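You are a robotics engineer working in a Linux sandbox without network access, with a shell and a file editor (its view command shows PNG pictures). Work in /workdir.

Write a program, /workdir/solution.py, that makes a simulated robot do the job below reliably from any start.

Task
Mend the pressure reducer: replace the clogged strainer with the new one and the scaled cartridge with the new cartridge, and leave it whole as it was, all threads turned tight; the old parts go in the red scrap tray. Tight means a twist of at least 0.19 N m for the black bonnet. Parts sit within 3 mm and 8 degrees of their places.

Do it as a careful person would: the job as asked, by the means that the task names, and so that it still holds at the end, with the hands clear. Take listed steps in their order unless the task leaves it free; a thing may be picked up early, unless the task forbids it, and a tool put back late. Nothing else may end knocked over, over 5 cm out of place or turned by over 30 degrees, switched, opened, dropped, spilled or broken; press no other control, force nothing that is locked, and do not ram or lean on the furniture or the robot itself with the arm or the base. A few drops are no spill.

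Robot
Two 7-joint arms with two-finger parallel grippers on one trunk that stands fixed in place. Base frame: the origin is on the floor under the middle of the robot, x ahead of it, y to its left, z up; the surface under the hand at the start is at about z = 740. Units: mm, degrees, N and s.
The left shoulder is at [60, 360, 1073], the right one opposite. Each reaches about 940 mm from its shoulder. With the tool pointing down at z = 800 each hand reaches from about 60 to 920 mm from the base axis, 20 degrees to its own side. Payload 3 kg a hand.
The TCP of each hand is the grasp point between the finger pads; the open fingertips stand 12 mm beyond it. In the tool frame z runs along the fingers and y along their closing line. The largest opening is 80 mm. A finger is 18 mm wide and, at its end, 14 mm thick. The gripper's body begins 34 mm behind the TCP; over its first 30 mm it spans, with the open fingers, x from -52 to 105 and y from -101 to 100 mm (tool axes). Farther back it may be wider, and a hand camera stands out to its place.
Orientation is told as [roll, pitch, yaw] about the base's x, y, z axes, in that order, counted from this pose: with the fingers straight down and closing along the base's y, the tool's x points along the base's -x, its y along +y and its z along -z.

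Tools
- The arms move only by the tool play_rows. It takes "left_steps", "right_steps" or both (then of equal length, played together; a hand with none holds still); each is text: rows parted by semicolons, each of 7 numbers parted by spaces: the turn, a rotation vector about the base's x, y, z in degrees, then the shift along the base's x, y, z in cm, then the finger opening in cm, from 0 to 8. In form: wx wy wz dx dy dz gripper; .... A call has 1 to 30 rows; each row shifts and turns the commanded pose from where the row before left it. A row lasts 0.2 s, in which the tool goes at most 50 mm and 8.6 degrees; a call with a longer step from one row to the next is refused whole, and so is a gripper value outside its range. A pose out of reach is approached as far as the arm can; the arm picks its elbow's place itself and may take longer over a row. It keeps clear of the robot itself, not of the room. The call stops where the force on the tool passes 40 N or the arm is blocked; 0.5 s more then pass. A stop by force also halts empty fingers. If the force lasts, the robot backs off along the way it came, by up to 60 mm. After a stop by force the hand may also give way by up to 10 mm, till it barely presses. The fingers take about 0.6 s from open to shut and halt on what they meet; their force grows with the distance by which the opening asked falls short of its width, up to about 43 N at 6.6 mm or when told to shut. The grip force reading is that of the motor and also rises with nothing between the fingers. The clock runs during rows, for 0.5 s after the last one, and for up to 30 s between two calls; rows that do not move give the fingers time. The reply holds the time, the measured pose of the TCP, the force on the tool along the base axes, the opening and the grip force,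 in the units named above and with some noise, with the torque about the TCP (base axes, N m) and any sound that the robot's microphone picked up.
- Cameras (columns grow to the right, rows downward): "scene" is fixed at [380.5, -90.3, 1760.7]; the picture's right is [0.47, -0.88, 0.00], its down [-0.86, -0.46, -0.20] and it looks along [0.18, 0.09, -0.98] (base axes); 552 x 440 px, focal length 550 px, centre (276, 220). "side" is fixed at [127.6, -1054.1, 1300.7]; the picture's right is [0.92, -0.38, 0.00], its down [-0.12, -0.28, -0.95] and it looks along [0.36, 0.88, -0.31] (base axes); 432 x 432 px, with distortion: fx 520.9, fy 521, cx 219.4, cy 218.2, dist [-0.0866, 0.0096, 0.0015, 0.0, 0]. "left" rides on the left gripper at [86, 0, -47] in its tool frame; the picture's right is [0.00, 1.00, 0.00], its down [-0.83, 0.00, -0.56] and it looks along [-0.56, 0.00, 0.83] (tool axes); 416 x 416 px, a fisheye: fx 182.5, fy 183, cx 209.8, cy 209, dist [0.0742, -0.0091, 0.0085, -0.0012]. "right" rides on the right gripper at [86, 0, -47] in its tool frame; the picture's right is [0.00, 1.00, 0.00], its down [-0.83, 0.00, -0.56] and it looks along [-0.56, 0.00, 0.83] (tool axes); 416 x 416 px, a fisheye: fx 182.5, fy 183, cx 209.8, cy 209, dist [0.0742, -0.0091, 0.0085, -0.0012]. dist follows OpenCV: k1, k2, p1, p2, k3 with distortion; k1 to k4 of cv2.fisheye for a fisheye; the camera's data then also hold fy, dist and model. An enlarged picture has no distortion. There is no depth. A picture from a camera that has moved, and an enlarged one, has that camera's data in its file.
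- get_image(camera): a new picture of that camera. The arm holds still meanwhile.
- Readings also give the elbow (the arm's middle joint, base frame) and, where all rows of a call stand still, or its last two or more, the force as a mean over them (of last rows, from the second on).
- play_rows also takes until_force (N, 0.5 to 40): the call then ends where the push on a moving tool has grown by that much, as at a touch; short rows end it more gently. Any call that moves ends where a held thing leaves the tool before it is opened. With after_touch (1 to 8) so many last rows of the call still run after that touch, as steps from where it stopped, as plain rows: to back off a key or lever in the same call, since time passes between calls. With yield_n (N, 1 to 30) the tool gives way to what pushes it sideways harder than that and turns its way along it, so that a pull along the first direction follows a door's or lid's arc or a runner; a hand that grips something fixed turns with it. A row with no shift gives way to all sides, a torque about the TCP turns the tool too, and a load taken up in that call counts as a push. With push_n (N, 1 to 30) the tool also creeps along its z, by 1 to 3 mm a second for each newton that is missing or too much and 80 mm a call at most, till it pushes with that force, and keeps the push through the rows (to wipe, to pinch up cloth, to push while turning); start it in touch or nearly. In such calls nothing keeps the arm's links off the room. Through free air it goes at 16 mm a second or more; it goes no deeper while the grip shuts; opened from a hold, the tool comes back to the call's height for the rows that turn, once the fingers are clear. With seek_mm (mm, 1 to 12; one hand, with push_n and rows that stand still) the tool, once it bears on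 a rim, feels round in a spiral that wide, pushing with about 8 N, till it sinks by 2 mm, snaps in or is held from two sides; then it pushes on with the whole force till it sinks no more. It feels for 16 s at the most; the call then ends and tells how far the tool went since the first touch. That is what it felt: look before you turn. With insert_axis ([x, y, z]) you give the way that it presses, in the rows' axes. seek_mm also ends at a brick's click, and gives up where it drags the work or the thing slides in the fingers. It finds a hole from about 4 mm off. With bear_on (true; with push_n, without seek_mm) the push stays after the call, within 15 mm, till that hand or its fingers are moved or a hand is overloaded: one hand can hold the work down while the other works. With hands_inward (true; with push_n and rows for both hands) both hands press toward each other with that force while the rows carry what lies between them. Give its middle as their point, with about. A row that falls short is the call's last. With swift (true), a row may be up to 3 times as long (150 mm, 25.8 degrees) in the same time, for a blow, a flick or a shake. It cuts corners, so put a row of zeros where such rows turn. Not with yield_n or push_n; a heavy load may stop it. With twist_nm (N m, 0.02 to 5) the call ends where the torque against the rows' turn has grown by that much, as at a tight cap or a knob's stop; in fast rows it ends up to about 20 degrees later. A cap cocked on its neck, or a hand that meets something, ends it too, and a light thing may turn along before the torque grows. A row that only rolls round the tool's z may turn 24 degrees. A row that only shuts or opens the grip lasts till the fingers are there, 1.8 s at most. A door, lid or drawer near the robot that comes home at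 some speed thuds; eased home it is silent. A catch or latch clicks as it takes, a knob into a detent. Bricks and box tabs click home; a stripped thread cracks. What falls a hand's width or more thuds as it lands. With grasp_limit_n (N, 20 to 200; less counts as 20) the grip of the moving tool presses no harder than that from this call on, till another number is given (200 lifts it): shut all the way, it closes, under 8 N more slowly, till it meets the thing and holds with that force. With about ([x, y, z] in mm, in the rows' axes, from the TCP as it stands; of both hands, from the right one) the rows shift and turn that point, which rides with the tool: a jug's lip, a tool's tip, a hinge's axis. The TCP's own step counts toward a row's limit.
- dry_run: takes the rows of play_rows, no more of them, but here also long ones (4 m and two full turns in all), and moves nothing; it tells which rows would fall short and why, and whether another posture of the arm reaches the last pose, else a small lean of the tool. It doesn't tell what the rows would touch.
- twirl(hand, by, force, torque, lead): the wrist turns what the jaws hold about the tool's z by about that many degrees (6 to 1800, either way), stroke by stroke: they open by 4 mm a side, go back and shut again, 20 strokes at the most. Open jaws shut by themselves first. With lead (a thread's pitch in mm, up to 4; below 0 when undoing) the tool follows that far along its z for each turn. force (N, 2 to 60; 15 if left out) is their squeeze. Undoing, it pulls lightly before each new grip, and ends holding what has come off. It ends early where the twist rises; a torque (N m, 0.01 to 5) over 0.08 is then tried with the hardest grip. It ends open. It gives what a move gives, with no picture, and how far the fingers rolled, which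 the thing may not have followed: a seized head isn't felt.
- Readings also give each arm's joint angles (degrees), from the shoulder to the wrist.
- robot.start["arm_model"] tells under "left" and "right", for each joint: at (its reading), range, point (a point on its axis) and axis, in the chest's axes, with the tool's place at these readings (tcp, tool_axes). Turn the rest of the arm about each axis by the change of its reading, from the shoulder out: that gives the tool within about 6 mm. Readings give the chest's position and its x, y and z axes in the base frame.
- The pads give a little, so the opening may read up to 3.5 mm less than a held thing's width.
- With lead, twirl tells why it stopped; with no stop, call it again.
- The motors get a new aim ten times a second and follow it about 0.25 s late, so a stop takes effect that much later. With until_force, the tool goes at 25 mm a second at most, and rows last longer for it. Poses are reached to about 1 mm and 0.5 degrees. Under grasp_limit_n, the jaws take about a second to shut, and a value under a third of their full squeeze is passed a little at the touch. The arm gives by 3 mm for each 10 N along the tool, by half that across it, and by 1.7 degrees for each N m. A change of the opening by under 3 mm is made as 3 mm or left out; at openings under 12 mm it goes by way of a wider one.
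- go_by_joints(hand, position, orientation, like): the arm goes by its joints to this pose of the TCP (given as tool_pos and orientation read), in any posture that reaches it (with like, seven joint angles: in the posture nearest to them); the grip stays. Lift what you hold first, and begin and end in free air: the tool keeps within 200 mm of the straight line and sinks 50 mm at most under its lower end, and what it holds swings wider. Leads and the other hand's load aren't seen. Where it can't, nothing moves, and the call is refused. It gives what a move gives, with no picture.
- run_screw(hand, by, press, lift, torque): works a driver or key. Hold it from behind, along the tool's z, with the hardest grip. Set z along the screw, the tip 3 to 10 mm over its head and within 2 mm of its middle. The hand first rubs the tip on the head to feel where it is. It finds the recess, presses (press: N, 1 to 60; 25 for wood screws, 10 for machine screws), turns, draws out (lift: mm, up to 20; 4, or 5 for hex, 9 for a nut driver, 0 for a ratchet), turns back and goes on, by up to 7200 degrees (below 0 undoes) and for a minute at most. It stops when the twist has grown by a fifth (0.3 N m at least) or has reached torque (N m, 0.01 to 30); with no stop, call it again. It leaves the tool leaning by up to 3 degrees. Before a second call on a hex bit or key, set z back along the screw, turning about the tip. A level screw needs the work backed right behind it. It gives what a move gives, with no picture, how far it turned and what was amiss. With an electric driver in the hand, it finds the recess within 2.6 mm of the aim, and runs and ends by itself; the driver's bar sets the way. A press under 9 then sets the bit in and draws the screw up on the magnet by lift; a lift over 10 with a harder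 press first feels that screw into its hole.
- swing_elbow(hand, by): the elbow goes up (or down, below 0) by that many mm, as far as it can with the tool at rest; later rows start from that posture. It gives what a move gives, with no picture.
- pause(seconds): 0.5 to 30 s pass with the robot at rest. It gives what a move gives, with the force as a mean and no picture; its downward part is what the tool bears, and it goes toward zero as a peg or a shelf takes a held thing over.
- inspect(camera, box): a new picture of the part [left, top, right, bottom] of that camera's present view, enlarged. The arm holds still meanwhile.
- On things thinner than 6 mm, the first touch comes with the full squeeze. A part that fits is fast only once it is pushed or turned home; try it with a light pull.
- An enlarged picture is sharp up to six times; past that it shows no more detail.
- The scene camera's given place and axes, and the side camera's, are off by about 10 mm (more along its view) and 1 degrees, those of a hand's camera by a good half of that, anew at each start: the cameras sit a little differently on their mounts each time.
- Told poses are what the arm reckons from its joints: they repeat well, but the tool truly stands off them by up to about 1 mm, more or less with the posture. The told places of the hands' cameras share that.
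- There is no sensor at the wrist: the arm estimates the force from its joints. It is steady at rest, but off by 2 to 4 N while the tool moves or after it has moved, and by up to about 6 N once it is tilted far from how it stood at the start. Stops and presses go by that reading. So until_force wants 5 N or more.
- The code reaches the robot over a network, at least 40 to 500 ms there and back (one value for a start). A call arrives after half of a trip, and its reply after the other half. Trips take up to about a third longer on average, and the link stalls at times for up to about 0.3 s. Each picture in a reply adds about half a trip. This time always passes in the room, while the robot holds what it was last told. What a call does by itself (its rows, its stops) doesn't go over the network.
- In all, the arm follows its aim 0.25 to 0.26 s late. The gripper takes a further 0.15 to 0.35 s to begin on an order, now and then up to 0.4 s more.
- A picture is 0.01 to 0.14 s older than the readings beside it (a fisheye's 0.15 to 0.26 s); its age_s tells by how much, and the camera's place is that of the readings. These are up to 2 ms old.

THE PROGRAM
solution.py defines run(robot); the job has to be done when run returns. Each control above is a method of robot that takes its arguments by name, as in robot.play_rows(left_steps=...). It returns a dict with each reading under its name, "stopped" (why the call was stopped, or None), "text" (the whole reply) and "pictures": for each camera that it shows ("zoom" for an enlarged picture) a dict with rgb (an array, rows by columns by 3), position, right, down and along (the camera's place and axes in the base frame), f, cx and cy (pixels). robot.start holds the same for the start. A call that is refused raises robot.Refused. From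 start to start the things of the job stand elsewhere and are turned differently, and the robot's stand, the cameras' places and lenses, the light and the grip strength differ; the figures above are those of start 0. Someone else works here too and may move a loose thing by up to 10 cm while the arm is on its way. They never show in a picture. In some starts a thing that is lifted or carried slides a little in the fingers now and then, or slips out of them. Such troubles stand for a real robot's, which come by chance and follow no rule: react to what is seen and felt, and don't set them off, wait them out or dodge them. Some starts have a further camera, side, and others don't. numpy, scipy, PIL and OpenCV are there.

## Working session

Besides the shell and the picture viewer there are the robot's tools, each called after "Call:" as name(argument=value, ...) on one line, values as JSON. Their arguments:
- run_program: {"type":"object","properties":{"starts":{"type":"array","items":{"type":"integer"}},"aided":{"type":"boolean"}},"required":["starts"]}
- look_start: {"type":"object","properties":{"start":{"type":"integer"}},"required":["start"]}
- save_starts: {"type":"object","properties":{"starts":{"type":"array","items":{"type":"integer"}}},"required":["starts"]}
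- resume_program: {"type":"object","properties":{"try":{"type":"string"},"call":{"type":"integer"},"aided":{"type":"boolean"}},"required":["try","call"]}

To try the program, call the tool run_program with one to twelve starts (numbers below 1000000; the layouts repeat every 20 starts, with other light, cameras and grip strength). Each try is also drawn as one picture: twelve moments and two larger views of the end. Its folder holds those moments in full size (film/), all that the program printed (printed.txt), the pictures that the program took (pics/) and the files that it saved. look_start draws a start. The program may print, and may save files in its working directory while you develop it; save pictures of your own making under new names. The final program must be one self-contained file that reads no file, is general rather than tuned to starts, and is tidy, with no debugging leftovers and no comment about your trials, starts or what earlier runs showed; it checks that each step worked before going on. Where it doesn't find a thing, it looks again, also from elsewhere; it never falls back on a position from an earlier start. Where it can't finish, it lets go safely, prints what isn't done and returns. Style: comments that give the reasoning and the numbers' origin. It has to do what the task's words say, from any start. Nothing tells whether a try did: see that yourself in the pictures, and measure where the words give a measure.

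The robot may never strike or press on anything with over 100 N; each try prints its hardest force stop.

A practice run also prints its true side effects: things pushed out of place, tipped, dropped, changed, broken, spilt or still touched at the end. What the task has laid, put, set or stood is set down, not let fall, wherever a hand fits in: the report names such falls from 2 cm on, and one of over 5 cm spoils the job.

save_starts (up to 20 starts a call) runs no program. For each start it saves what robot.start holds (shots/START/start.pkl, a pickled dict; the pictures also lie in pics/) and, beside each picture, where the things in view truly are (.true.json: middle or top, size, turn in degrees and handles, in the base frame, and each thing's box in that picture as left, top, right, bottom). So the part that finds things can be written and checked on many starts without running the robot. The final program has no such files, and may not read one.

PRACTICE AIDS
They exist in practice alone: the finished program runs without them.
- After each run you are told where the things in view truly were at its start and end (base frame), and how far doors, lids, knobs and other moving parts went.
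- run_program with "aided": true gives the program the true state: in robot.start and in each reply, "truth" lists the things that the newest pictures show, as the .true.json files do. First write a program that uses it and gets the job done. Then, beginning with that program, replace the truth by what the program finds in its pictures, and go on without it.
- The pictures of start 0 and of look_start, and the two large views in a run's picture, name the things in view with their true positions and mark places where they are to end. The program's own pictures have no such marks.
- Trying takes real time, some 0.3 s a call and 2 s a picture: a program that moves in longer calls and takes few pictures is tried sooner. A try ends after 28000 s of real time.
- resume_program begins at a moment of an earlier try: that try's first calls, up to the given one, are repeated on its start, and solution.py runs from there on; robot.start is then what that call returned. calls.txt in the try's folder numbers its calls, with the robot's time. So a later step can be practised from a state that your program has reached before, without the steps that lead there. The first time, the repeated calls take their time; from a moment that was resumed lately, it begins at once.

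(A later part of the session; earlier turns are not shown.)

```bash
cd /workdir; sed -n 1,420p dev/src/p2.py
```

```text
# ------------------------------------------------------------------------------------------- room

def block(low, high, step):
    """Points on the faces of a box."""
    points = lattice(*(np.linspace(a, b, math.ceil((b - a) / step) + 1) for a, b in zip(low, high)))
    return points[np.any((points == low) | (points == high), axis=1)]


# The gripper's body, its plug, the camera's stalk, the wrist and the last links, in tool axes. The
# task gives the first 30 mm; the rest was measured in the side camera. All reach 4 mm too far forward.
GRIPPER = np.vstack([block((-22, -101, -110), (22, 101, -30), 12), block((-52, -18, -85), (-22, 18, -36), 12),
                     block((22, -18, -100), (115, 18, -36), 12), block((-50, -50, -170), (50, 85, -101), 20),
                     *(Solid.circle(r, z, 20) for r, z in ((75, -166), (95, -166), (115, -166), (115, -200),
                                                           (115, -245), (115, -290)))])


def hand_shape(opening):
    """Points of the hand, with fingertips 1 mm longer than they are."""
    finger = np.vstack([block((-9, 0, -2), (9, 14, 13), 7), block((-9, 6, -30), (9, 26, -12), 9)]) + [0, opening / 2, 0]
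    return np.vstack([GRIPPER, finger, finger * [1, -1, 1]])


class Room:
    """A map of how high things stand, as it is and with everything grown sideways by 1 to 5 cells."""

    CELL = 4

    def __init__(self, corner, heights):
        self.corner = corner
        self.grown = np.dstack([cv2.dilate(heights, disc(cells)) for cells in range(6)]) + corner[2]

    @classmethod
    def cells(cls, points, corner, shape):
        return tuple(np.clip((points[..., k] - corner[k]) / cls.CELL + 0.5, 0, shape[k] - 1).astype(int) for k in (0, 1))

    def rise(self, points):
        """How far the points have to rise to clear each of the maps."""
        return (self.grown[self.cells(points, self.corner, self.grown.shape)] - points[:, 2:]).max(0)

    def clearance(self, points):
        """How far they could stray sideways, up to 20 mm. Below zero they touch something."""
        return self.CELL * (np.sum(self.rise(points) <= 0) - 1)


class Bench:
    """The bench round the valve. Whatever hides the green mat in all the views counts as in the way."""

    def __init__(self, centre, views):
        self.centre, self.tray = centre, None
        reach = np.arange(-400, 401, Room.CELL)
        self.ground = (centre + lattice(reach, reach, [0])).reshape(len(reach), len(reach), 3)
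        green = np.zeros(self.ground.shape[:2], bool)
        for view in views:
            # Within 50 degrees of straight down the camera has none of the hand in view.
            steep = np.linalg.norm((self.ground - view.eye)[..., :2], axis=-1) < 1.2 * (view.eye - centre)[2]
            green |= steep & (sample(view.colour('green'), view.project(self.ground)) > 0.5)
        labels, _ = ndimage.label(ndimage.binary_opening(ndimage.binary_closing(green), disc(2)))
        bare = labels == np.argmax(np.bincount(labels[labels > 0], minlength=2))
        # A strip of mat is over 120 mm deep, and only the leaflet hides its far side over more than 140 mm.
        columns = np.flatnonzero(bare.sum(0) * Room.CELL > 120)
        if len(columns) < 50:
            raise GiveUp('the mat is nowhere to be seen')
        x = self.ground[..., 0]
        far = ndimage.grey_closing(ndimage.grey_opening(np.where(bare, x, -np.inf).max(0)[columns], 15), 35)
        self.behind = x - np.interp(np.arange(len(reach)), columns, far)   # behind the leaflet's foot
        near = np.median(np.where(bare, x, np.inf).min(0)[columns])
        self.top = (x >= near) & (self.behind < 0)
        self.mat = self.top & (np.arange(len(reach)) >= columns[0]) & (np.arange(len(reach)) <= columns[-1])
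        self.clutter = self.mat & ~bare
        blue = self.ground[sample(views[-1].colour('blue'), views[-1].project(self.ground + UP * BASE_HEIGHT)) > 0.5]
        self.pipe_heading = max(range(180), key=lambda way: np.clip(within(blue, centre, way, BASE_HALF + 3), 0, 6).sum())
        self.clutter &= within(self.ground, centre, self.pipe_heading, BASE_HALF) < -10

    @property
    def level(self):
        return self.centre[2]

    def explain(self, body):
        """A part that has been found explains the patch where it and its shadow hide the mat."""
        self.clutter &= np.linalg.norm((self.ground - body.centre)[..., :2], axis=-1) > body.solid.radius + 12

    def room(self, bodies, clutter=40.0):
        """The other job's fittings are up to 40 mm high. The leaflet is 265, and leans back by 0.45 mm a mm."""
        heights = np.maximum(clutter * self.clutter, np.clip(self.behind / 0.45, 0, 280))
        heights[within(self.ground, self.centre, self.pipe_heading, BASE_HALF) > -2] = BASE_HEIGHT
        if self.tray:
            inside = within(self.ground, *self.tray, TRAY_HALF)
            heights[inside > -1] = TRAY_HEIGHT
            heights[inside > 8] = TRAY_FLOOR
        corner = self.ground[0, 0]
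        for body in bodies:
            skin = body.skin(5)
            np.maximum.at(heights, Room.cells(skin, corner, heights.shape), skin[:, 2] - self.level)
        return Room(corner, heights.astype(np.float32))

    def spots(self):
        """Places on the mat, 16 mm apart, each with a cost. Near the valve the way is short, and far
        from the mat's edge nothing that slips rolls off the bench."""
        inland = ndimage.distance_transform_edt(self.mat)[::4, ::4] * Room.CELL
        spots = self.ground[::4, ::4]
        away = np.linalg.norm(spots - self.centre, axis=-1)
        usable = (inland > 45) & (away > 60) & (away < 260)
        return list(zip(spots[usable], (0.04 * away + 0.1 * np.maximum(110 - inland, 0))[usable]))

    def tray_ends(self):
        """Two places 48 mm apart: the 38 mm parts then clear each other and the walls by 8 mm or more."""
        centre, heading = self.tray
        ends = [centre + UP * TRAY_FLOOR + way * direction(90, heading) for way in (24, -24)]
        return sorted(ends, key=lambda end: -math.dist(end, self.centre))


# A pose of the hand. Its cost is weighed against the worth of its clearance, which is 7 for the
# first 4 mm, 12 for 12 mm and 15 at the most.
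Pose = namedtuple('Pose', 'pos angles cost')


def ranked(poses, room, shape):
    """Yields (merit, pose) for the poses in which the shape touches nothing, the best first.
    A pose is only tried against the map once it could be the best."""
    queue = sorted((pose.cost - 15, index, False, pose) for index, pose in enumerate(poses))
    while queue:
        rank, index, tried, pose = heapq.heappop(queue)
        if tried:
            yield -rank, pose
        elif (clearance := room.clearance(pose.pos + shape @ attitude(pose.angles).T)) >= 0:
            heapq.heappush(queue, (pose.cost - 15 * math.sqrt(clearance / 20), index, True, pose))


YAWS = np.arange(-55, 186, 15)    # the wrist turns that far at any place on the mat
PAD = 3                           # the middle of the 18 mm square pads, along the tool's z
SPARE = 6                         # the open fingers pass a part by this much on each side


def opening_for(name):
    return 2 * (PARTS[name].solid.radius + SPARE)


def lean_of(axis):
    """The pitch of the hand at which an axis, given in tool axes, points straight up."""
    return math.degrees(math.atan2(axis[0], -axis[2]))


def grasps(name, body):
    """Poses in which the fingers straddle the part.

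    An upright part is held above its hold, so that it can be fitted; the hand leans only for room.
    One that lies is taken by its waist, with the hand leaning as far towards its top as it can: the
    bench leaves the gripper's body about 50 degrees on the plug's side and 30 on the camera's.
    """
    part, yaws = PARTS[name], YAWS
    if 12 <= body.tilt < 168:
        heading = math.degrees(math.atan2(body.axis[1], body.axis[0]))
        yaws = [yaw for yaw in heading + np.array([-180, 0, 180, 360]) if -105 < yaw < 235]
    poses = []
    for pitch, yaw in itertools.product((0, -15, 15, 30, 40, 45, 50), yaws):
        rot = attitude([0, pitch, yaw])
        lean = abs(lean_of(body.axis @ rot))
        if name in REVERSIBLE:
            lean = min(lean, 180 - lean)
        if body.upright:
            along = part.hold + 9 * (abs(body.axis @ rot[:, 0]) + abs(body.axis @ rot[:, 2]))
        else:
            along = part.waist if body.tilt < 150 else part.solid.height - part.waist
        # Drawn back a little, the fingertips may clear what they would otherwise touch.
        for back in (0, 1.5) if body.upright else (0, 1.5, 3, 4.5, 6):
            pos = body.foot + body.axis * along - rot[:, 2] * (PAD + back)
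            poses.append(Pose(pos, np.array([0, pitch, yaw]), 0.1 * abs(pitch) + 0.3 * lean + back))
    return poses


# -------------------------------------------------------------------------------------------- arm

class Arm:
    """Moves one hand in straight lines to a place and a [roll, pitch, yaw]."""

    def __init__(self, robot, side):
        self.robot, self.side, self.opening = robot, side, 80
        self.read(robot.start)
        self.aim, self.aim_angles = self.pos, self.angles

    def read(self, reply):
        self.pos, self.angles, self.gap, self.torque = (
            np.array(reply[f'{self.side}_{name}'], float) for name in ('tool_pos', 'orientation', 'finger_gap', 'torque'))
        self.angles[2] = (self.angles[2] + 115) % 360 - 115   # the wrist's range lies about a yaw of 65
        self.rot = attitude(self.angles)

    def reckon(self, share):
        """The commanded pose is never told. After a stop it is taken from the measured one, and in
        free air it is drawn halfway there, so that no error stays."""
        self.aim = self.aim + share * (self.pos - self.aim)
        self.aim_angles = self.aim_angles + share * (self.angles - self.aim_angles)

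    def rows(self, pos, angles, step, swing):
        """Rows from the commanded pose on. The robot reads two decimals, so each row makes up for
        the rounding before it. A still row at the end lets the arm settle."""
        count = math.ceil(max(np.linalg.norm(pos - self.aim) / step, np.linalg.norm(angles - self.aim_angles) / swing, 1))
        rows, at, rot = [], self.aim, attitude(self.aim_angles)
        for pose in np.linspace([*self.aim, *self.aim_angles], [*pos, *angles], count + 1)[1:]:
            spin = Rotation.from_matrix(attitude(pose[3:]) @ rot.T).as_rotvec(degrees=True).round(2)
            shift = ((pose[:3] - at) / 10).round(2)
            at, rot = at + 10 * shift, turn(spin) @ rot
            rows.append([*spin, *shift])
        return rows + [[0] * 6]

    def steps(self, rows):
        text = '; '.join(' '.join(f'{value:.2f}' for value in (*row, self.opening / 10)) for row in rows)
        return {f'{self.side}_steps': text}

    def play(self, rows, **options):
        """Gives whether the rows ended at a touch or twist that was asked for."""
        for first in range(0, len(rows), 30):
            reply = self.robot.play_rows(**self.steps(rows[first:first + 30]), **options)
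            self.read(reply)
            if reply['stopped'] or 'push_n' in options:
                self.reckon(1)
                if 'push_n' in options or 'was asked' in reply['stopped'] or 'amount asked' in reply['stopped']:
                    return True
                raise Trouble(reply['stopped'].split(';')[0])
        return False

    def go(self, pos=None, angles=None, step=20, swing=8, **options):
        pos = self.aim if pos is None else np.array(pos, float)
        angles = self.aim_angles if angles is None else np.array(angles, float)
        if self.play(self.rows(pos, angles, step, swing), **options):
            return True
        self.aim, self.aim_angles = pos, angles
        if np.linalg.norm(self.pos - pos) > 8:
            self.reckon(1)
            raise Trouble('the arm fell short')
        return False

    def reaches(self, pos, angles):
        """Whether the arm gets to 60 mm over that pose, and down to it."""
        rows = self.rows(pos + 60 * UP, np.array(angles, float), 100, 30) + [[0, 0, 0, 0, 0, -6]]
        return 'every row is in reach' in self.robot.dry_run(**self.steps(rows))['text']

    def grip(self, opening, **options):
        self.opening = opening
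        self.play([[0] * 6], **options)


# ---------------------------------------------------------------------------------------- looking

SURE = 0.35   # a true fit scores over 0.45, and one on something else under 0.25
# From the valve: over it, where the camera has the whole mat in view, and then round about.
VANTAGES = [(86, 0, 300), (0, 0, 300), (60, 150, 300), (60, -150, 300), (110, -260, 320), (-30, -130, 280)]


class Scene:
    """Knows where everything is, keeps that up to date by looking, and moves the hand through it."""

    def __init__(self, robot):
        self.robot, self.arm = robot, Arm(robot, 'right')
        self.mount, self.mat, self.last_wide, self.bench = np.zeros(6), None, None, None
        self.things = {}       # the bodies whose place is known, but for the held one
        self.lost = {}         # parts that have to be found, each as it was last seen
        self.doubted = set()   # parts that have been looked for during the present step
        self.held, self.in_hand, self.width = None, None, 0   # its name, body in tool axes and width at the pads

    def carried(self):
        return self.in_hand.carried(self.arm.rot, self.arm.pos)

    def others(self, name):
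        bodies = [body for other, body in self.things.items() if other != name]
        return bodies + [self.carried()] if self.held not in (None, name) else bodies

    def seated(self, name, raised=0):
        return Body(PARTS[name].solid, self.bench.centre + UP * (PARTS[name].seat + raised))

    def in_valve(self, body):
        return np.linalg.norm((body.centre - self.bench.centre)[:2]) < 15 and body.centre[2] > self.bench.level + 45

    def in_tray(self, body):
        return within(body.centre, *self.bench.tray, TRAY_HALF) > 8 and body.centre[2] < self.bench.level + 60

    def loose(self):
        return {name: body for name, body in self.things.items() if name in PARTS and not self.in_valve(body)}

    def gripping(self):
        """The fingers are told to go 8 mm past the part's width; the pads give by up to 3.5 mm."""
        return abs(self.arm.gap - self.width + 1.5) < 3.5

    def shape(self, opening):
        """The hand with what it holds, in tool axes."""
        hand = hand_shape(opening)
        return np.vstack([hand, self.in_hand.skin(61)]) if self.held else hand

    def travel(self, pos, angles):
        """Up, across and down, clearing all by 8 mm but no higher: what slips then falls the least."""
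        arm, shape = self.arm, self.shape(max(self.arm.opening, self.arm.gap))
        start, end = np.array([*arm.aim[:2], 0, *arm.aim_angles]), np.array([*pos[:2], 0, *angles])
        room = self.bench.room(self.things.values())
        path = np.linspace(start, end, int(np.linalg.norm(end - start) / 4) + 2)
        height = max(room.rise(pose[:3] + shape @ attitude(pose[3:]).T)[3] + 8 for pose in path)
        # The empty hand also passes over the tallest part, wherever someone may have put that.
        free = self.bench.level + BONNET.height + 25
        height = max(height, arm.aim[2], pos[2], 0 if self.held else free)
        step = 12 if self.held else 30
        for corner, turned, options in (([*arm.aim[:2], height], arm.aim_angles, {}), ([*pos[:2], height], angles, {}),
                                        ([*pos[:2], min(height, max(pos[2], free + 70))], angles, {}),
                                        (pos, angles, {'until_force': 12})):
            if np.linalg.norm(corner - arm.aim) + np.linalg.norm(turned - arm.aim_angles) > 1:
                if arm.go(corner, turned, step, **options):
                    raise Trouble('the hand met something on the way down')
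                arm.reckon(0.5)
        if self.held and not self.gripping():
            raise Trouble('it slipped out')

    def view(self, picture):
        return View(picture, self.mount, Hand(self.arm.pos, self.arm.rot, self.arm.gap), self.mat)

    def wide(self):
        picture = self.robot.get_image(camera='right')['pictures']['right']
        if self.bench is None:
            self.mat = mat_colour(picture)
        self.last_wide = self.view(picture)
        return self.last_wide

    def zoom(self, body):
        """An enlarged view, 110 mm wide or more: finer detail than that isn't in the outlines."""
        old = self.last_wide   # the camera rides on the hand, so an older view can aim it
        centre = old.hand.pos + (body.centre - self.arm.pos) @ self.arm.rot @ old.hand.rot.T
        size, half = old.rgb.shape[0], max(55, body.solid.height / 2 + 20)
        side = int(np.clip(2 * old.picture['f'] * math.atan(half / math.dist(centre, old.eye)), size / 6, size * 0.6))
        left, top = (int(at) for at in np.clip(old.project(centre) - side / 2, 0, size - side))
        return self.view(self.robot.inspect(camera='right', box=[left, top, left + side, top + side])['pictures']['zoom'])

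    def views(self, near):
        """Wide views: from where the hand is, from over that point, and from one vantage after another."""
        yield self.wide()
        room, shape = self.bench.room(self.things.values()), self.shape(self.arm.opening) @ DOWN.T
        for pos in (np.array([near[0] + 40, near[1], self.bench.level + 190]), *(self.bench.centre + VANTAGES)):
            pos = pos + UP * max(0, room.rise(pos + shape)[-1] + 15)
            if self.arm.reaches(pos, [0, 0, 0]):
                self.travel(pos, [0, 0, 0])
                yield self.wide()

    def measure(self, name, span=(8, 8, 4), tilt=3):
        """Corrects the place of a thing from a close look. False if it doesn't show there."""
        guess = self.things[name]
        if guess.upright:
            guess = Body.about(guess.solid, guess.centre, UP)
        body, score = fit(self.zoom(guess), guess, self.others(name), np.diag(span), tilt)
        if score > SURE:
            self.things[name] = body
        return score > SURE

    def measure_held(self):
        """Corrects how the part sits in the fingers. It can slide along the pads, but not across them."""
        guess, arm = self.carried(), self.arm
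        view = self.zoom(guess)
        for span, tilt in (((7, 2, 8), 3), ((12, 2, 14), 10)):
            body, score = fit(view, guess, self.others(self.held), arm.rot @ np.diag(span), tilt)
            if score > SURE:
                self.in_hand = body.carried(arm.rot.T, -arm.pos @ arm.rot)
                break
        return self.carried()

    def lose(self, name):
        self.lost[name] = self.things.pop(name)

    def glance(self):
        """Before the hand goes down: someone may have moved a loose part that stands near."""
        view = self.wide()
        for name, body in self.loose().items():
            if name in self.doubted or self.in_tray(body) or np.linalg.norm((body.centre - self.arm.pos)[:2]) > 160:
                continue
            likeness = view.likeness(body, self.others(name))
            if likeness is not None and likeness < 0.2 and not self.measure(name):
                self.doubted.add(name)
                self.lose(name)
                raise Trouble(f'the {name} may have been moved')

    def find(self, name):
        """Looks for a lost part where it was, back in its seat, and then wherever it could come to rest."""
        part, bench, last = PARTS[name], self.bench, self.lost[name]
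        ground = bench.ground.copy()
        ground[..., 2] = bench.room(self.things.values(), clutter=0).grown[..., 0]
        ground = ground[bench.top]
        for body in self.loose().values():
            ground = ground[np.linalg.norm((ground - body.centre)[:, :2], axis=1) > body.solid.radius]
        for view in self.views(last.centre):
            others = self.others(name)
            for guess in (last, self.seated(name, 4), *suggestions(view, part, ground, AXES[::2], 4)):
                if (view.likeness(guess, others) or 0) > 0.1:
                    body, score = identify(self.zoom(guess), part, guess, others)
                    if score > SURE + 0.07:
                        self.things[name] = body
                        del self.lost[name]
                        return True
        return False

    def find_lost(self):
        while self.lost:
            name, last = next(iter(self.lost.items()))
            if not self.find(name):
                if not self.in_valve(last) and not self.in_tray(last):
                    raise GiveUp(f'the {name} is nowhere to be seen')
                self.things[name] = self.lost.pop(name)   # it has gone nowhere else, so it is hidden there
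            # A part that went astray may have knocked the top one off the valve.
            stack = [other for other in self.things if other in PARTS and other not in self.loose()]
            if stack and name not in stack and not self.held:
                self.lose(max(stack, key=lambda other: self.things[other].centre[2]))

    def find_tray(self):
        bench = self.bench
        for view in self.views(bench.tray.centre if bench.tray else bench.centre):
            if tray := fit_tray(view, bench.ground, self.others(None)):
                bench.tray = tray
                return
        raise GiveUp('the scrap tray is nowhere to be seen')

    def find_bonnet(self):
        """From 340 mm up, above all that stands on the bench, over the middle and then to the sides."""
        part = PARTS['bonnet']
        ground = lattice(np.arange(300, 850, 4), np.arange(-500, 500, 4), [NOMINAL_BENCH + part.seat])
        for x, y in ((620, -30), (560, 130), (560, -200), (700, 60)):
            self.arm.go([x, y, NOMINAL_BENCH + 340], [0, 0, 0], step=35)
```

```bash
cd /workdir; sed -n 421,830p dev/src/p2.py; cat dev/src/dbg.py
```

```text
            wide = self.wide()
            for guess in suggestions(wide, part, ground, [UP], 3) if self.mat is not None else []:
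                view = self.zoom(guess)
                body, score = fit(view, guess, [], frame(unit(guess.centre - view.eye)) @ np.diag([14, 14, 40]), 1)
                if score > SURE:
                    return view, body
        raise GiveUp('the pressure reducer is nowhere to be seen')

    def find_valve(self):
        """Gives the point of the bench under the valve. Seeing the bonnet from many sides tells that,
        and how the camera truly sits."""
        view, bonnet = self.find_bonnet()
        sightings = [(view, bonnet.centre)]
        # Turns tell the camera's place across the tool, leans along it. The last number is the distance.
        for *angles, away in ((0, 0, 0, 190), (0, 0, -50, 130), (30, 0, 0, 130), (-30, 0, 0, 130), (0, 0, 0, 85),
                              (0, 0, 60, 110), (0, 0, 120, 110), (0, 0, 180, 110)):
            self.arm.go(bonnet.centre - away * attitude(angles)[:, 2], angles)
            view = self.zoom(bonnet)
            seen, score = fit(view, bonnet, [], np.diag([12, 12, 12]), 1)
            if score > SURE:
                sightings.append((view, seen.centre))
                self.mount, centre = calibrate(sightings)
                bonnet = Body.about(BONNET, centre, UP)
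        if len(sightings) < 7:
            raise GiveUp('the camera could not be calibrated')
        return bonnet.foot - UP * PARTS['bonnet'].seat

    def choose(self, poses, room, shape):
        """The best pose that is clear and in reach, or None. A short turn of the wrist counts a little."""
        now = self.arm.aim_angles[2]
        poses = [Pose(pos, angles, cost + 0.02 * abs(angles[2] - now) + 0.01 * abs(angles[2])) for pos, angles, cost in poses]
        for _, pose in itertools.islice(ranked(poses, room, shape), 60):
            if self.arm.reaches(pose.pos, pose.angles):
                return pose
        return None

    def feel_bench(self):
        """The camera tells heights to 2 mm, and the fingertips have no more than that to spare. So they
        touch the mat, where the pads give by 0.5 mm, and all heights are corrected by what they feel."""
        arm, bench = self.arm, self.bench
        arm.opening = 20
        poses = [Pose(spot + 22 * UP, np.array([0, 0, yaw]), cost) for spot, cost in bench.spots() for yaw in (0, 90)]
        if pose := self.choose(poses, bench.room(self.things.values()), hand_shape(arm.opening) + 8 * UP):
            self.travel(pose.pos, pose.angles)
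            touched = arm.go(pose.pos - 16 * UP, step=1, until_force=6)
            rise = UP * (arm.pos[2] - 11.5 - bench.level)
            arm.go(pose.pos)
            if touched and abs(rise[2]) < 4.5:
                self.mount[:3] += rise @ self.last_wide.told
                bench.centre, bench.ground = bench.centre + rise, bench.ground + rise
                self.things = {name: body.carried(np.eye(3), rise) for name, body in self.things.items()}
                return
        raise Trouble('the bench could not be felt')

    def survey(self):
        """Maps the bench. Nothing is taken apart unless all that the job needs is at hand."""
        Arm(self.robot, 'left').go([400, 480, NOMINAL_BENCH + 410], [0, 0, 0], step=35)   # out of the way
        centre, views = self.find_valve(), []
        for vantage in reversed(VANTAGES[:4]):
            self.arm.go([*self.arm.aim[:2], centre[2] + vantage[2]], [0, 0, 0])
            self.arm.go(centre + vantage, step=30)
            views.append(self.wide())
        self.bench = bench = Bench(centre, views)
        self.things = {name: self.seated(name) for name in PARTS if name not in NEW}
        self.things['valve'] = Body(VALVE, centre + UP * VALVE_FOOT)
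        self.things['pipes'] = Body.about(PIPES, centre + UP * PIPES_HEIGHT, direction(90, bench.pipe_heading))
        self.find_tray()
        bench.clutter &= within(bench.ground, *bench.tray, TRAY_HALF) < -14
        for name in NEW:
            self.lost[name] = Body(PARTS[name].solid, centre)
            if not self.find(name):
                raise GiveUp(f'the {name} is nowhere to be seen')
            bench.explain(self.things[name])
        self.feel_bench()


# -------------------------------------------------------------------------------------------- job

# The steps in the leaflet's order. Within a stage, a step that has come undone is done again.
STAGES = [[('take off', name) for name in ('bonnet', 'spring plate', 'spring', 'slip ring')] + [('scrap', name) for name in OLD],
          [('fit', name) for name in (*NEW, 'slip ring', 'spring', 'spring plate', 'bonnet')] + [('tighten', 'bonnet')],
          [('scrap', name) for name in OLD]]


class Job(Scene):
    def __init__(self, robot):
        super().__init__(robot)
        self.stages, self.tight = list(STAGES), False
        self.fit_grip = False   # whether the held part was taken upright, by its hold

    # Planning

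    def room_for(self, body, without=None):
        """The room without the body itself, and without the valve if it stands in that."""
        stacked = body.upright and self.in_valve(body)
        return self.bench.room([other for other in self.things.values() if other is not body and other is not without
                                and not (stacked and self.in_valve(other))])

    def placings(self, point):
        """Poses that stand the held part on that point, as nearly upright as the bench lets the gripper
        lean. A lean under 2 degrees is mere noise."""
        lean, floor = lean_of(self.in_hand.axis), self.bench.level - point[2]
        for pitch in np.linspace(lean if abs(lean) > 2 else 0, 0, 40):
            rot = attitude([0, pitch, 0])
            body = self.in_hand.carried(rot, 0)
            rise = max(body.solid.rest(body.axis) - body.centre[2], floor + 0.2 - (hand_shape(0)[len(GRIPPER):] @ rot[2]).min())
            if rise + (GRIPPER @ rot[2]).min() > floor + 2:
                break
        offset = [-body.foot[0], -body.foot[1], rise]
        return [Pose(point + turn([0, 0, yaw]) @ offset, np.array([0, pitch, yaw]), 0) for yaw in YAWS]

    def setting_shape(self):
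        """The hand as it lets go, with its part; all 1 mm up, since the part is meant to touch."""
        return self.shape(opening_for(self.held)) - UP

    def elbow_room(self, extra):
        """How well the hand gets at all the loose parts and into the tray, with extra bodies standing about."""
        wanted = {**self.loose(), **extra}
        wanted.update({name: Body(PARTS[name].solid, end) for name, end in zip(OLD, self.bench.tray_ends()) if name not in wanted})
        bodies = {*self.things.values(), *wanted.values()}
        merits = [next(ranked(grasps(name, body), self.bench.room(bodies - {body}), hand_shape(opening_for(name))), [-100])[0]
                  for name, body in wanted.items()]
        return np.minimum(merits, 11).sum()

    def parking_place(self):
        """A point of the mat, and a pose for it, that leave the hand room at this part and the others."""
        bench, shape = self.bench, self.setting_shape()
        room, ample = bench.room(self.things.values()), self.elbow_room({}) + 10.9
        at_centre = self.placings(bench.centre)
        places = []
        for spot, cost in bench.spots():
            poses = [Pose(pos + spot - bench.centre, angles, cost) for pos, angles, _ in at_centre]
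            if room.clearance(Body(self.in_hand.solid, spot + UP).skin(61)) > 8:
                places += [(merit, spot, pose) for merit, pose in itertools.islice(ranked(poses, room, shape), 1)]
        places.sort(key=lambda place: -place[0])
        rated = []
        for _, spot, pose in places[:100]:
            left = self.elbow_room({self.held: self.in_hand.carried(attitude(pose.angles), pose.pos)})
            rated.append((left, spot))
            if left >= ample:
                if chosen := self.choose(self.placings(spot), room, shape):
                    return spot, chosen
        for _, spot in sorted(rated, key=lambda place: -place[0])[:10]:
            if chosen := self.choose(self.placings(spot), room, shape):
                return spot, chosen
        raise GiveUp(f'there is no room for the {self.held} on the mat')

    # Handling

    def hover(self, body, pos):
        """Over a grasp, with the fingertips 13 mm above the part and the camera far enough to see it whole."""
        return pos + UP * max(45, body.skin(61)[:, 2].max() + 25 - pos[2])

    def grasp(self, name, without=None):
        body = self.things[name]
        return self.choose(grasps(name, body), self.room_for(body, without), hand_shape(opening_for(name)))

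    def pick(self, name):
        """Takes the part or, if the hand has no room there, a loose one that is in the way."""
        arm, body = self.arm, self.things[name]
        if not (pose := self.grasp(name)):
            for other, neighbour in self.loose().items():
                if other != name and self.grasp(name, without=neighbour) and self.grasp(other):
                    return self.pick(other)
            raise GiveUp(f'there is no room for the hand at the {name}')
        arm.opening = opening_for(name)
        self.travel(self.hover(body, pose.pos), pose.angles)
        self.glance()
        if not self.measure(name, tilt=3 if body.upright else 6):
            self.lose(name)
            raise Trouble('it is not where it was')
        body = self.things[name]
        alike = [other for other in grasps(name, body) if np.linalg.norm(other.angles - pose.angles) < 4]
        if not (pose := next(ranked(alike, self.room_for(body), hand_shape(arm.opening)), [0, None])[1]):
            raise Trouble('it needs another grasp')
        arm.go([*pose.pos[:2], arm.aim[2]], pose.angles)
        if arm.go(pose.pos, step=4, until_force=8):
            if arm.pos[2] > pose.pos[2] + 2.5:
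                self.lose(name)
                raise Trouble('the fingers met something')
            arm.go(arm.pos + 1.2 * UP, pose.angles)
        x, y, z = ((body.skin(1) - pose.pos) @ attitude(pose.angles)).T
        self.width = 2 * abs(y[(abs(x) < 9) & (abs(z - PAD) < 9)]).max()
        arm.grip(self.width - 8)
        self.held, self.fit_grip = name, body.upright
        self.in_hand = self.things.pop(name).carried(arm.rot.T, -arm.pos @ arm.rot)
        if name in REVERSIBLE and self.in_hand.axis[2] > 0:
            self.in_hand = Body.about(body.solid, self.in_hand.centre, -self.in_hand.axis)
        if not self.gripping():
            raise Trouble('the fingers missed it')

    def bring_over(self, pose):
        """Carries the held part over that pose, to 12 mm above all that is under it there."""
        skin = self.in_hand.carried(attitude(pose.angles), pose.pos).skin(23)
        self.travel(pose.pos + UP * (max(0, self.bench.room(self.things.values()).rise(skin)[1]) + 12), pose.angles)

    def lower(self, point):
        """Lowers the held part onto that point until it touches. Gives how far short it ended."""
        arm = self.arm
        self.measure_held()
        pos, angles, _ = min(self.placings(point), key=lambda pose: abs(pose.angles[2] - arm.aim_angles[2]))
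        pos = pos + arm.aim - arm.pos
        arm.go([*pos[:2], arm.aim[2] - 5], angles, step=4)
        # At 7.5 mm a second the stop comes within 2 mm, or 6 N, of the touch.
        arm.go(pos - 1.5 * UP, step=1.5, until_force=6)
        return self.height_over(point)

    def height_over(self, point):
        body = self.measure_held()
        return body.centre[2] - body.solid.rest(body.axis) - point[2]

    def release(self):
        """Takes the load off, lets go, rises, and looks how the part stands."""
        arm, name, body = self.arm, self.held, self.carried()
        arm.go([*arm.aim[:2], max(arm.aim[2], arm.pos[2]) + 0.4])
        arm.grip(opening_for(name))
        self.held, self.things[name] = None, Body(body.solid, body.foot) if body.tilt < 25 else body
        arm.go(self.hover(body, arm.aim))
        if not self.measure(name, (7, 7, 7), 6):
            self.lose(name)

    def park(self):
        spot, pose = self.parking_place()
        self.bring_over(pose)
        self.glance()
        if self.lower(spot) > 6:
            self.bench.clutter |= np.linalg.norm(self.bench.ground - spot, axis=-1) < 15
            raise Trouble('it met something on the way down')
        self.release()

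    def scrap(self):
        bench = self.bench
        # If the other part lies in the way, this one is laid on top of it.
        points = [end + UP * over for over in (0, 20, 40) for end in bench.tray_ends()]
        for point in points:
            if pose := self.choose(self.placings(point), bench.room(self.things.values()), self.setting_shape()):
                break
        else:
            raise GiveUp(f'there is no room for the {self.held} in the tray')
        self.bring_over(pose._replace(pos=pose.pos + UP * TRAY_HEIGHT))
        before = bench.tray_ends()
        self.find_tray()
        if max(min(math.dist(end, old) for old in before) for end in bench.tray_ends()) > 5:
            raise Trouble('the tray has been moved')
        self.glance()
        self.bring_over(pose)
        if self.lower(point) > 15:
            raise Trouble('it met something on the way down')
        self.release()

    def fit(self):
        """Sets the held part in its seat; the bonnet on its thread."""
        name, arm = self.held, self.arm
        part, target = PARTS[name], self.seated(name, THREAD_LENGTH * (name == 'bonnet'))
        if pose := self.choose(self.placings(target.foot), self.room_for(target), hand_shape(opening_for(name))):
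            self.bring_over(pose)
            # What guides it is seen from the same posture as the part, so the arm's own error drops out.
            self.measure(part.onto, (3, 3, 3), 1)
            guide = self.things[part.onto]
            seat = np.array([*(guide.foot + guide.axis * guide.solid.height)[:2], target.foot[2]])
            short = self.lower(seat)
            if short > part.doubt:
                arm.play([[0] * 6] * 5, push_n=5, seek_mm=2.5, insert_axis=[0, 0, -1])
                short = self.height_over(seat)
            if short <= part.doubt:
                self.release()
                return
        print(f'{name}: it does not go home as it is held')
        self.park()

    def on_thread(self, body):
        return self.in_valve(body) and body.tilt < 5 and body.foot[2] < self.seated('bonnet', THREAD_LENGTH + 2.5).foot[2]

    def regrip(self, yaw, opening, **options):
        arm = self.arm
        arm.grip(self.width + 12)
        arm.go(angles=[0, 0, arm.aim_angles[2]])
        arm.go(angles=[0, 0, yaw], swing=22)
        arm.grip(opening, **options)

    def stroke(self, yaw, **options):
        """Turns the bonnet, following its thread."""
        arm = self.arm
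        return arm.go(arm.aim + UP * THREAD_PITCH * (yaw - arm.aim_angles[2]) / 360, [0, 0, yaw], **options)

    def unscrew(self):
        """Turns the bonnet out as far as its height asks for; a light pull then tells that it is free."""
        arm = self.arm
        loose = self.seated('bonnet', THREAD_LENGTH).foot[2]
        for _ in range(3):
            goal = arm.aim[2] + max(loose - self.measure_held().foot[2], 0) + 0.4
            while arm.aim[2] < goal:
                self.regrip(YAWS[0], self.width - 8)
                self.stroke(YAWS[-1], swing=15)
            pos, angles = arm.aim, arm.aim_angles
            if not arm.go(pos + 10 * UP, step=2, until_force=10):
                return
            arm.go(pos, angles)
        raise GiveUp('the bonnet does not come off')

    def take_off(self):
        if self.held == 'bonnet' and self.on_thread(self.carried()):
            self.unscrew()
        self.park()

    def tighten(self):
        """Turns the bonnet home. Under a squeeze of 28 N the pads slip at 0.6 N m and so spare the thread."""
        arm = self.arm
        for _ in range(14):
            self.regrip(140, 0, grasp_limit_n=28)
            if self.stroke(-40, swing=12, twist_nm=0.3):
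                # The twist is reckoned from the joints, so it is compared with that of the open hand.
                self.regrip(96, self.width + 12)
                arm.go(angles=[0, 0, 90], swing=3)
                idle = arm.torque[2]
                arm.grip(0)
                twists = []
                for yaw in range(84, 47, -6):
                    arm.go(angles=[0, 0, yaw], swing=3)
                    twists.append(arm.torque[2] - idle)
                if np.median(twists) > 0.25 and self.measure_held().foot[2] < self.seated('bonnet', 1.5).foot[2]:
                    self.tight = True
                    self.release()
                    return
        raise GiveUp('the bonnet does not turn tight')

    # The whole

    def is_done(self, verb, name):
        """Whether the part was last seen as that step leaves it."""
        body = self.things.get(name)
        if body is None:
            return False
        if verb == 'take off':
            return body.upright and not self.in_valve(body)
        if verb == 'scrap':
            return self.in_tray(body)
        if name == 'bonnet':
            return self.on_thread(body) and (self.tight or verb == 'fit')
        off = body.foot - self.seated(name).foot
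        return abs(off[2]) < PARTS[name].doubt and np.linalg.norm(off[:2]) < 4 and body.tilt < 7

    def recover(self):
        """After a trouble: opens fingers that hold nothing or can't lift it, and rises."""
        arm = self.arm
        arm.read(self.robot.pause(seconds=2))
        if self.held and (not self.gripping() or self.held == 'bonnet' and self.on_thread(self.carried())):
            self.lost[self.held], self.held = self.carried(), None
        if not self.held:
            arm.grip(min(80, max(arm.opening, arm.gap + 20)))
        arm.go(arm.aim + 30 * UP, step=8)

    def work_through(self, steps):
        """Works on the first step that isn't done till all are, with up to 15 goes to spare."""
        doing = {'take off': self.take_off, 'scrap': self.scrap, 'fit': self.fit, 'tighten': self.tighten}
        for _ in range(len(steps) + 16):
            try:
                self.find_lost()
                verb, name = next((step for step in steps if not self.is_done(*step)), (None, None))
                if verb is None:
                    return
                if not self.held:
                    self.pick(name)
                # A part that lay, or was only in the way, is first stood on the mat.
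                doing[verb]() if self.held == name and self.fit_grip else self.park()
                self.doubted.clear()
            except Trouble as trouble:
                print(f'Trouble: {trouble}')
                self.recover()
        raise GiveUp('it keeps going wrong')

    def mend(self):
        self.survey()
        while self.stages:
            if len(self.stages) == 1:
                for name in OLD:
                    self.lose(name)   # they are looked at once more
            self.work_through(self.stages[0])
            del self.stages[0]

    def withdraw(self):
        """Sets down what the hand still holds, on the mat or else right where it is, and lifts the hand clear."""
        arm = self.arm
        with contextlib.suppress(Trouble, GiveUp):
            if self.held and self.gripping() and not (self.held == 'bonnet' and self.on_thread(self.carried())):
                self.park()
        with contextlib.suppress(Trouble):
            if self.held:
                if self.gripping():
                    arm.go([*arm.aim[:2], self.bench.level + 12], step=2, until_force=6)
                arm.grip(opening_for(self.held))
        with contextlib.suppress(Trouble):
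            arm.go([*arm.aim[:2], max(arm.aim[2], NOMINAL_BENCH + 300)])


def run(robot):
    job = Job(robot)
    try:
        job.mend()
        print('Done.')
    except (GiveUp, Trouble, robot.Refused) as reason:
        left = [step for stage in job.stages[:2] for step in stage if stage is not job.stages[0] or not job.is_done(*step)]
        print(f'Stopped: {reason}. Not done:', ', '.join(f'{verb} the {name}' for verb, name in left))
    job.withdraw()


# ---- development only
import pickle, builtins, time, traceback
np.set_printoptions(suppress=True)
_log = open('log.txt', 'w')
_data = []
_truth = {}
_state = {}
TN = {'bonnet': 'black bonnet', 'spring': 'red valve spring', 'spring plate': 'brass spring plate', 'slip ring': 'yellow slip ring',
      'old cartridge': 'scaled cartridge', 'old strainer': 'clogged strainer', 'new strainer': 'new strainer', 'new cartridge': 'new cartridge'}
def log(*a):
    builtins.print('%6.1f' % _state.get('t', 0), *[np.round(x, 1) if isinstance(x, np.ndarray) else round(x, 2) if isinstance(x, float) else x for x in a], file=_log, flush=True)
def print(*a):
    log('PRINT', *a); builtins.print(*a)
class Spy:
    def __init__(s, robot):
        s._r = robot; s.start = robot.start; s.Refused = robot.Refused; s.note(robot.start)
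    def note(s, r):
        _state['t'] = r.get('time', _state.get('t', 0))
        for t in r.get('truth', []) or []: _truth[t['name']] = t
    def __getattr__(s, k):
        f = getattr(s._r, k)
        def call(**kw):
            r = f(**kw); s.note(r)
            if k in ('play_rows', 'pause'):
                extra = [e for e in r['text'].split('chest axes')[1].split('\n')[1:] if 'stops so far' not in e]
                if extra: log('     >>', r['right_tool_pos'], r['right_orientation'], r['right_finger_gap'], r['right_wrist_force'], [e[:110] for e in extra])
            if k == 'dry_run' and 'every row' not in r['text']: log('     dry', r['text'][:200])
            return r
        return call
def _wrap(cls, name, after=None, before=None):
    f = getattr(cls, name)
    def g(self, *a, **k):
        if before: before(self, *a, **k)
        t0 = time.process_time()
        r = f(self, *a, **k)
        _state['cpu'] = time.process_time() - t0
        if after: after(self, r, *a, **k)
        return r
    setattr(cls, name, g)
def _keep(job, view, pic):
    p = dict(pic); p['rgb'] = cv2.imencode('.png', p['rgb'])[1]
    a = job.arm
    _data.append(dict(tag=_state.get('tag', ''), t=_state.get('t'), pic=p, pos=a.pos.copy(), rot=a.rot.copy(), gap=float(a.gap), truth=dict(_truth), mount=job.mount.copy(), mat=job.mat,
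                      things={n: (b.foot, b.axis) for n, b in job.things.items()}, held=job.held, carried=(job.carried().foot, job.carried().axis) if job.held else None, fits=[]))
    view.index = len(_data) - 1
_wrap(Scene, 'view', _keep)
_fit = fit
def fit(view, guess, others, span, tilt=0.01):
    b, sc = _fit(view, guess, others, span, tilt)
    if not hasattr(view, 'index'): return b, sc
    n = [k for k, p in PARTS.items() if p.solid is guess.solid] or ['valve']
    t = _truth.get(TN.get(n[0]))
    log('    fit #%d' % view.index, n[0], 'sc', float(sc), 'foot', b.foot, 'tilt', round(b.tilt, 1), *(('hd', round(math.degrees(math.atan2(b.axis[1], b.axis[0])))) if b.tilt > 12 else ()), 'shift', b.centre - guess.centre,
        *(('err', b.centre - t['centre'], t['tilt']) if t else ()))
    _data[view.index]['fits'].append((n[0], guess.foot, guess.axis, b.foot, b.axis, sc))
    return b, sc
for _n in ('pick', 'find', 'park', 'scrap', 'fit', 'feel_bench', 'tighten', 'unscrew', 'release', 'recover', 'lower', 'find_tray'):
    def _b(job, *a, _n=_n):
        _state['tag'] = '%s %s' % (_n, a[0] if a and isinstance(a[0], str) else job.held); log(_state['tag'].upper() if _n in ('pick', 'find', 'recover') else '  ' + _state['tag'], job.arm.pos, job.arm.angles, float(job.arm.gap))
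    _wrap(Job, _n, before=_b)
_wrap(Job, 'parking_place', lambda job, r: log('  spot', r[0] - job.bench.centre, r[1].angles, 'cpu', _state['cpu']))
_wrap(Job, 'find', lambda job, r, n: log('  found', r, 'cpu', _state['cpu']))
_wrap(Job, 'find_tray', lambda job, r: log('  tray', job.bench.tray.centre, float(job.bench.tray.heading % 180), *((_truth['scrap']['top'], (_truth['scrap']['yaw'] + 90) % 180) if 'scrap' in _truth else ())))
_wrap(Job, 'survey', lambda job, r: log('SURVEY', job.bench.centre, 'mount', np.round(job.mount, 2).tolist(), 'pipes', job.bench.pipe_heading))
_wrap(Job, 'lower', lambda job, r, *a: log('  short by', float(r)))
_wrap(Job, 'choose', lambda job, r, poses, room, shape: log('    chose', *((r.pos, r.angles, 'cost', float(r.cost), 'clear', room.clearance(r.pos + shape @ attitude(r.angles).T)) if r else ('NONE',))))
_wrap(Arm, 'go', lambda arm, r, *a, **k: log('      twist', float(arm.torque[2])) if k.get('swing') == 3 else None)
_run = run
_Job = Job
def Job(robot):
    _state['job'] = _Job(robot); return _state['job']
def run(robot):
    try:
        _run(Spy(robot))
    except Exception:
        log(traceback.format_exc()); builtins.print(traceback.format_exc()[-600:])
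    finally:
        j = _state['job']
        pickle.dump(_data, open('data.pkl', 'wb'))
        if j.bench: pickle.dump(dict(centre=j.bench.centre, bare=j.bench.mat & ~j.bench.clutter, heights=j.bench.room(j.things.values()).grown[..., 0]), open('bench.pkl', 'wb'))
        for n, t in TN.items():
            if t in _truth: log('END', n, _truth[t]['centre'], _truth[t]['tilt'])
```

Call:
run_program(starts=[0,2], aided=true)

```text
start 0: the program ran to its end; ended at 1335 s after 745 calls; force stops 0; side effects: none; picture: runs/018_start0/film.png
truly, at the start (base frame, mm): new strainer middle [639.0, -149.0, 759.0], turned -178.0 degrees; new cartridge middle [613.0, 1.0, 769.0], turned 73.0 degrees; black bonnet middle [535.0, -35.0, 857.0], turned -90.0 degrees; scrap top [481.0, 180.0, 744.0], turned -75.0 degrees; long cut tube middle [592.0, 260.0, 754.0], turned 0.0 degrees; red scrap tray middle [481.0, 180.0, 754.0], turned -75.0 degrees; long cut tube middle [640.0, 260.0, 754.0], turned 0.0 degrees; long cut tube middle [688.0, 260.0, 754.0], turned 0.0 degrees; bright copper tee middle [447.0, 286.0, 749.0], turned 175.0 degrees; red-handled ball valve middle [504.0, 349.0, 765.0], turned -84.0 degrees; bright end cap middle [452.0, 395.0, 747.0], turned 90.0 degrees; pressure reducer leaflet middle [916.0, -28.0, 873.0], turned -79.0 degrees; blue soldering case middle [745.0, -520.0, 759.0], turned -90.0 degrees; bright copper elbow middle [517.0, 456.0, 749.0], turned 155.0 degrees
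truly, at the end (base frame, mm): new strainer middle [534.0, -35.0, 803.0], turned -175.0 degrees; new cartridge middle [534.0, -36.0, 818.0], turned 73.0 degrees; black bonnet middle [535.0, -35.0, 857.0], turned 92.0 degrees; clogged strainer middle [458.0, 174.0, 763.0], turned -105.0 degrees; scaled cartridge middle [506.0, 187.0, 773.0], turned -165.0 degrees; scrap top [481.0, 180.0, 744.0], turned -75.0 degrees; blue-handled ball valve middle [484.0, 562.0, 765.0], turned -98.0 degrees; bright end cap middle [444.0, 450.0, 747.0], turned 90.0 degrees; bright end cap middle [450.0, 505.0, 747.0], turned 90.0 degrees; bright end cap middle [452.0, 395.0, 747.0], turned 90.0 degrees; red-handled ball valve middle [504.0, 349.0, 765.0], turned -84.0 degrees; bright copper elbow middle [517.0, 456.0, 749.0], turned 155.0 degrees; medium cut tube middle [558.0, 622.0, 778.0], turned 90.0 degrees; bright copper tee middle [457.0, 634.0, 749.0], turned -172.0 degrees; bright copper tee middle [447.0, 286.0, 749.0], turned 175.0 degrees
Trouble: it is not where it was
Trouble: it is not where it was
Trouble: it is not where it was
Trouble: it is not where it was
Trouble: it is not where it was
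Trouble: it is not where it was
Trouble: it is not where it was
Done.

start 2: the program ran to its end; ended at 1112 s after 705 calls; force stops 0; side effects: none; picture: runs/018_start2/film.png
truly, at the start (base frame, mm): new strainer middle [450.0, -10.0, 759.0], turned 8.0 degrees; new cartridge middle [617.0, -148.0, 769.0], turned 52.0 degrees; black bonnet middle [535.0, -35.0, 857.0], turned -90.0 degrees; scrap top [464.0, 152.0, 744.0], turned -99.0 degrees; red scrap tray middle [464.0, 152.0, 754.0], turned -99.0 degrees; bright copper tee middle [447.0, 286.0, 749.0], turned 175.0 degrees; red-handled ball valve middle [504.0, 349.0, 765.0], turned -84.0 degrees; long cut tube middle [592.0, 260.0, 754.0], turned 0.0 degrees
truly, at the end (base frame, mm): new strainer middle [535.0, -34.0, 803.0], turned 6.0 degrees; new cartridge middle [534.0, -34.0, 818.0], turned 52.0 degrees; black bonnet middle [535.0, -35.0, 857.0], turned 47.0 degrees; clogged strainer middle [488.0, 147.0, 763.0], turned 45.0 degrees; scaled cartridge middle [445.0, 157.0, 773.0], turned -105.0 degrees; scrap top [464.0, 152.0, 744.0], turned -99.0 degrees; blue-handled ball valve middle [484.0, 562.0, 765.0], turned -98.0 degrees; bright end cap middle [444.0, 450.0, 747.0], turned 90.0 degrees; bright end cap middle [450.0, 505.0, 747.0], turned 90.0 degrees; pressure reducer leaflet middle [828.0, -24.0, 873.0], turned -96.0 degrees; bright end cap middle [452.0, 395.0, 747.0], turned 90.0 degrees; bright copper elbow middle [517.0, 456.0, 749.0], turned 155.0 degrees; red-handled ball valve middle [504.0, 349.0, 765.0], turned -84.0 degrees; medium cut tube middle [558.0, 622.0, 778.0], turned 90.0 degrees; red scrap tray middle [464.0, 152.0, 754.0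], turned -99.0 degrees; bright copper tee middle [457.0, 634.0, 749.0], turned -172.0 degrees
Trouble: it is not where it was
Trouble: it is not where it was
Trouble: it is not where it was
Trouble: the new strainer may have been moved
Trouble: it is not where it was
Trouble: it is not where it was
Done.
```

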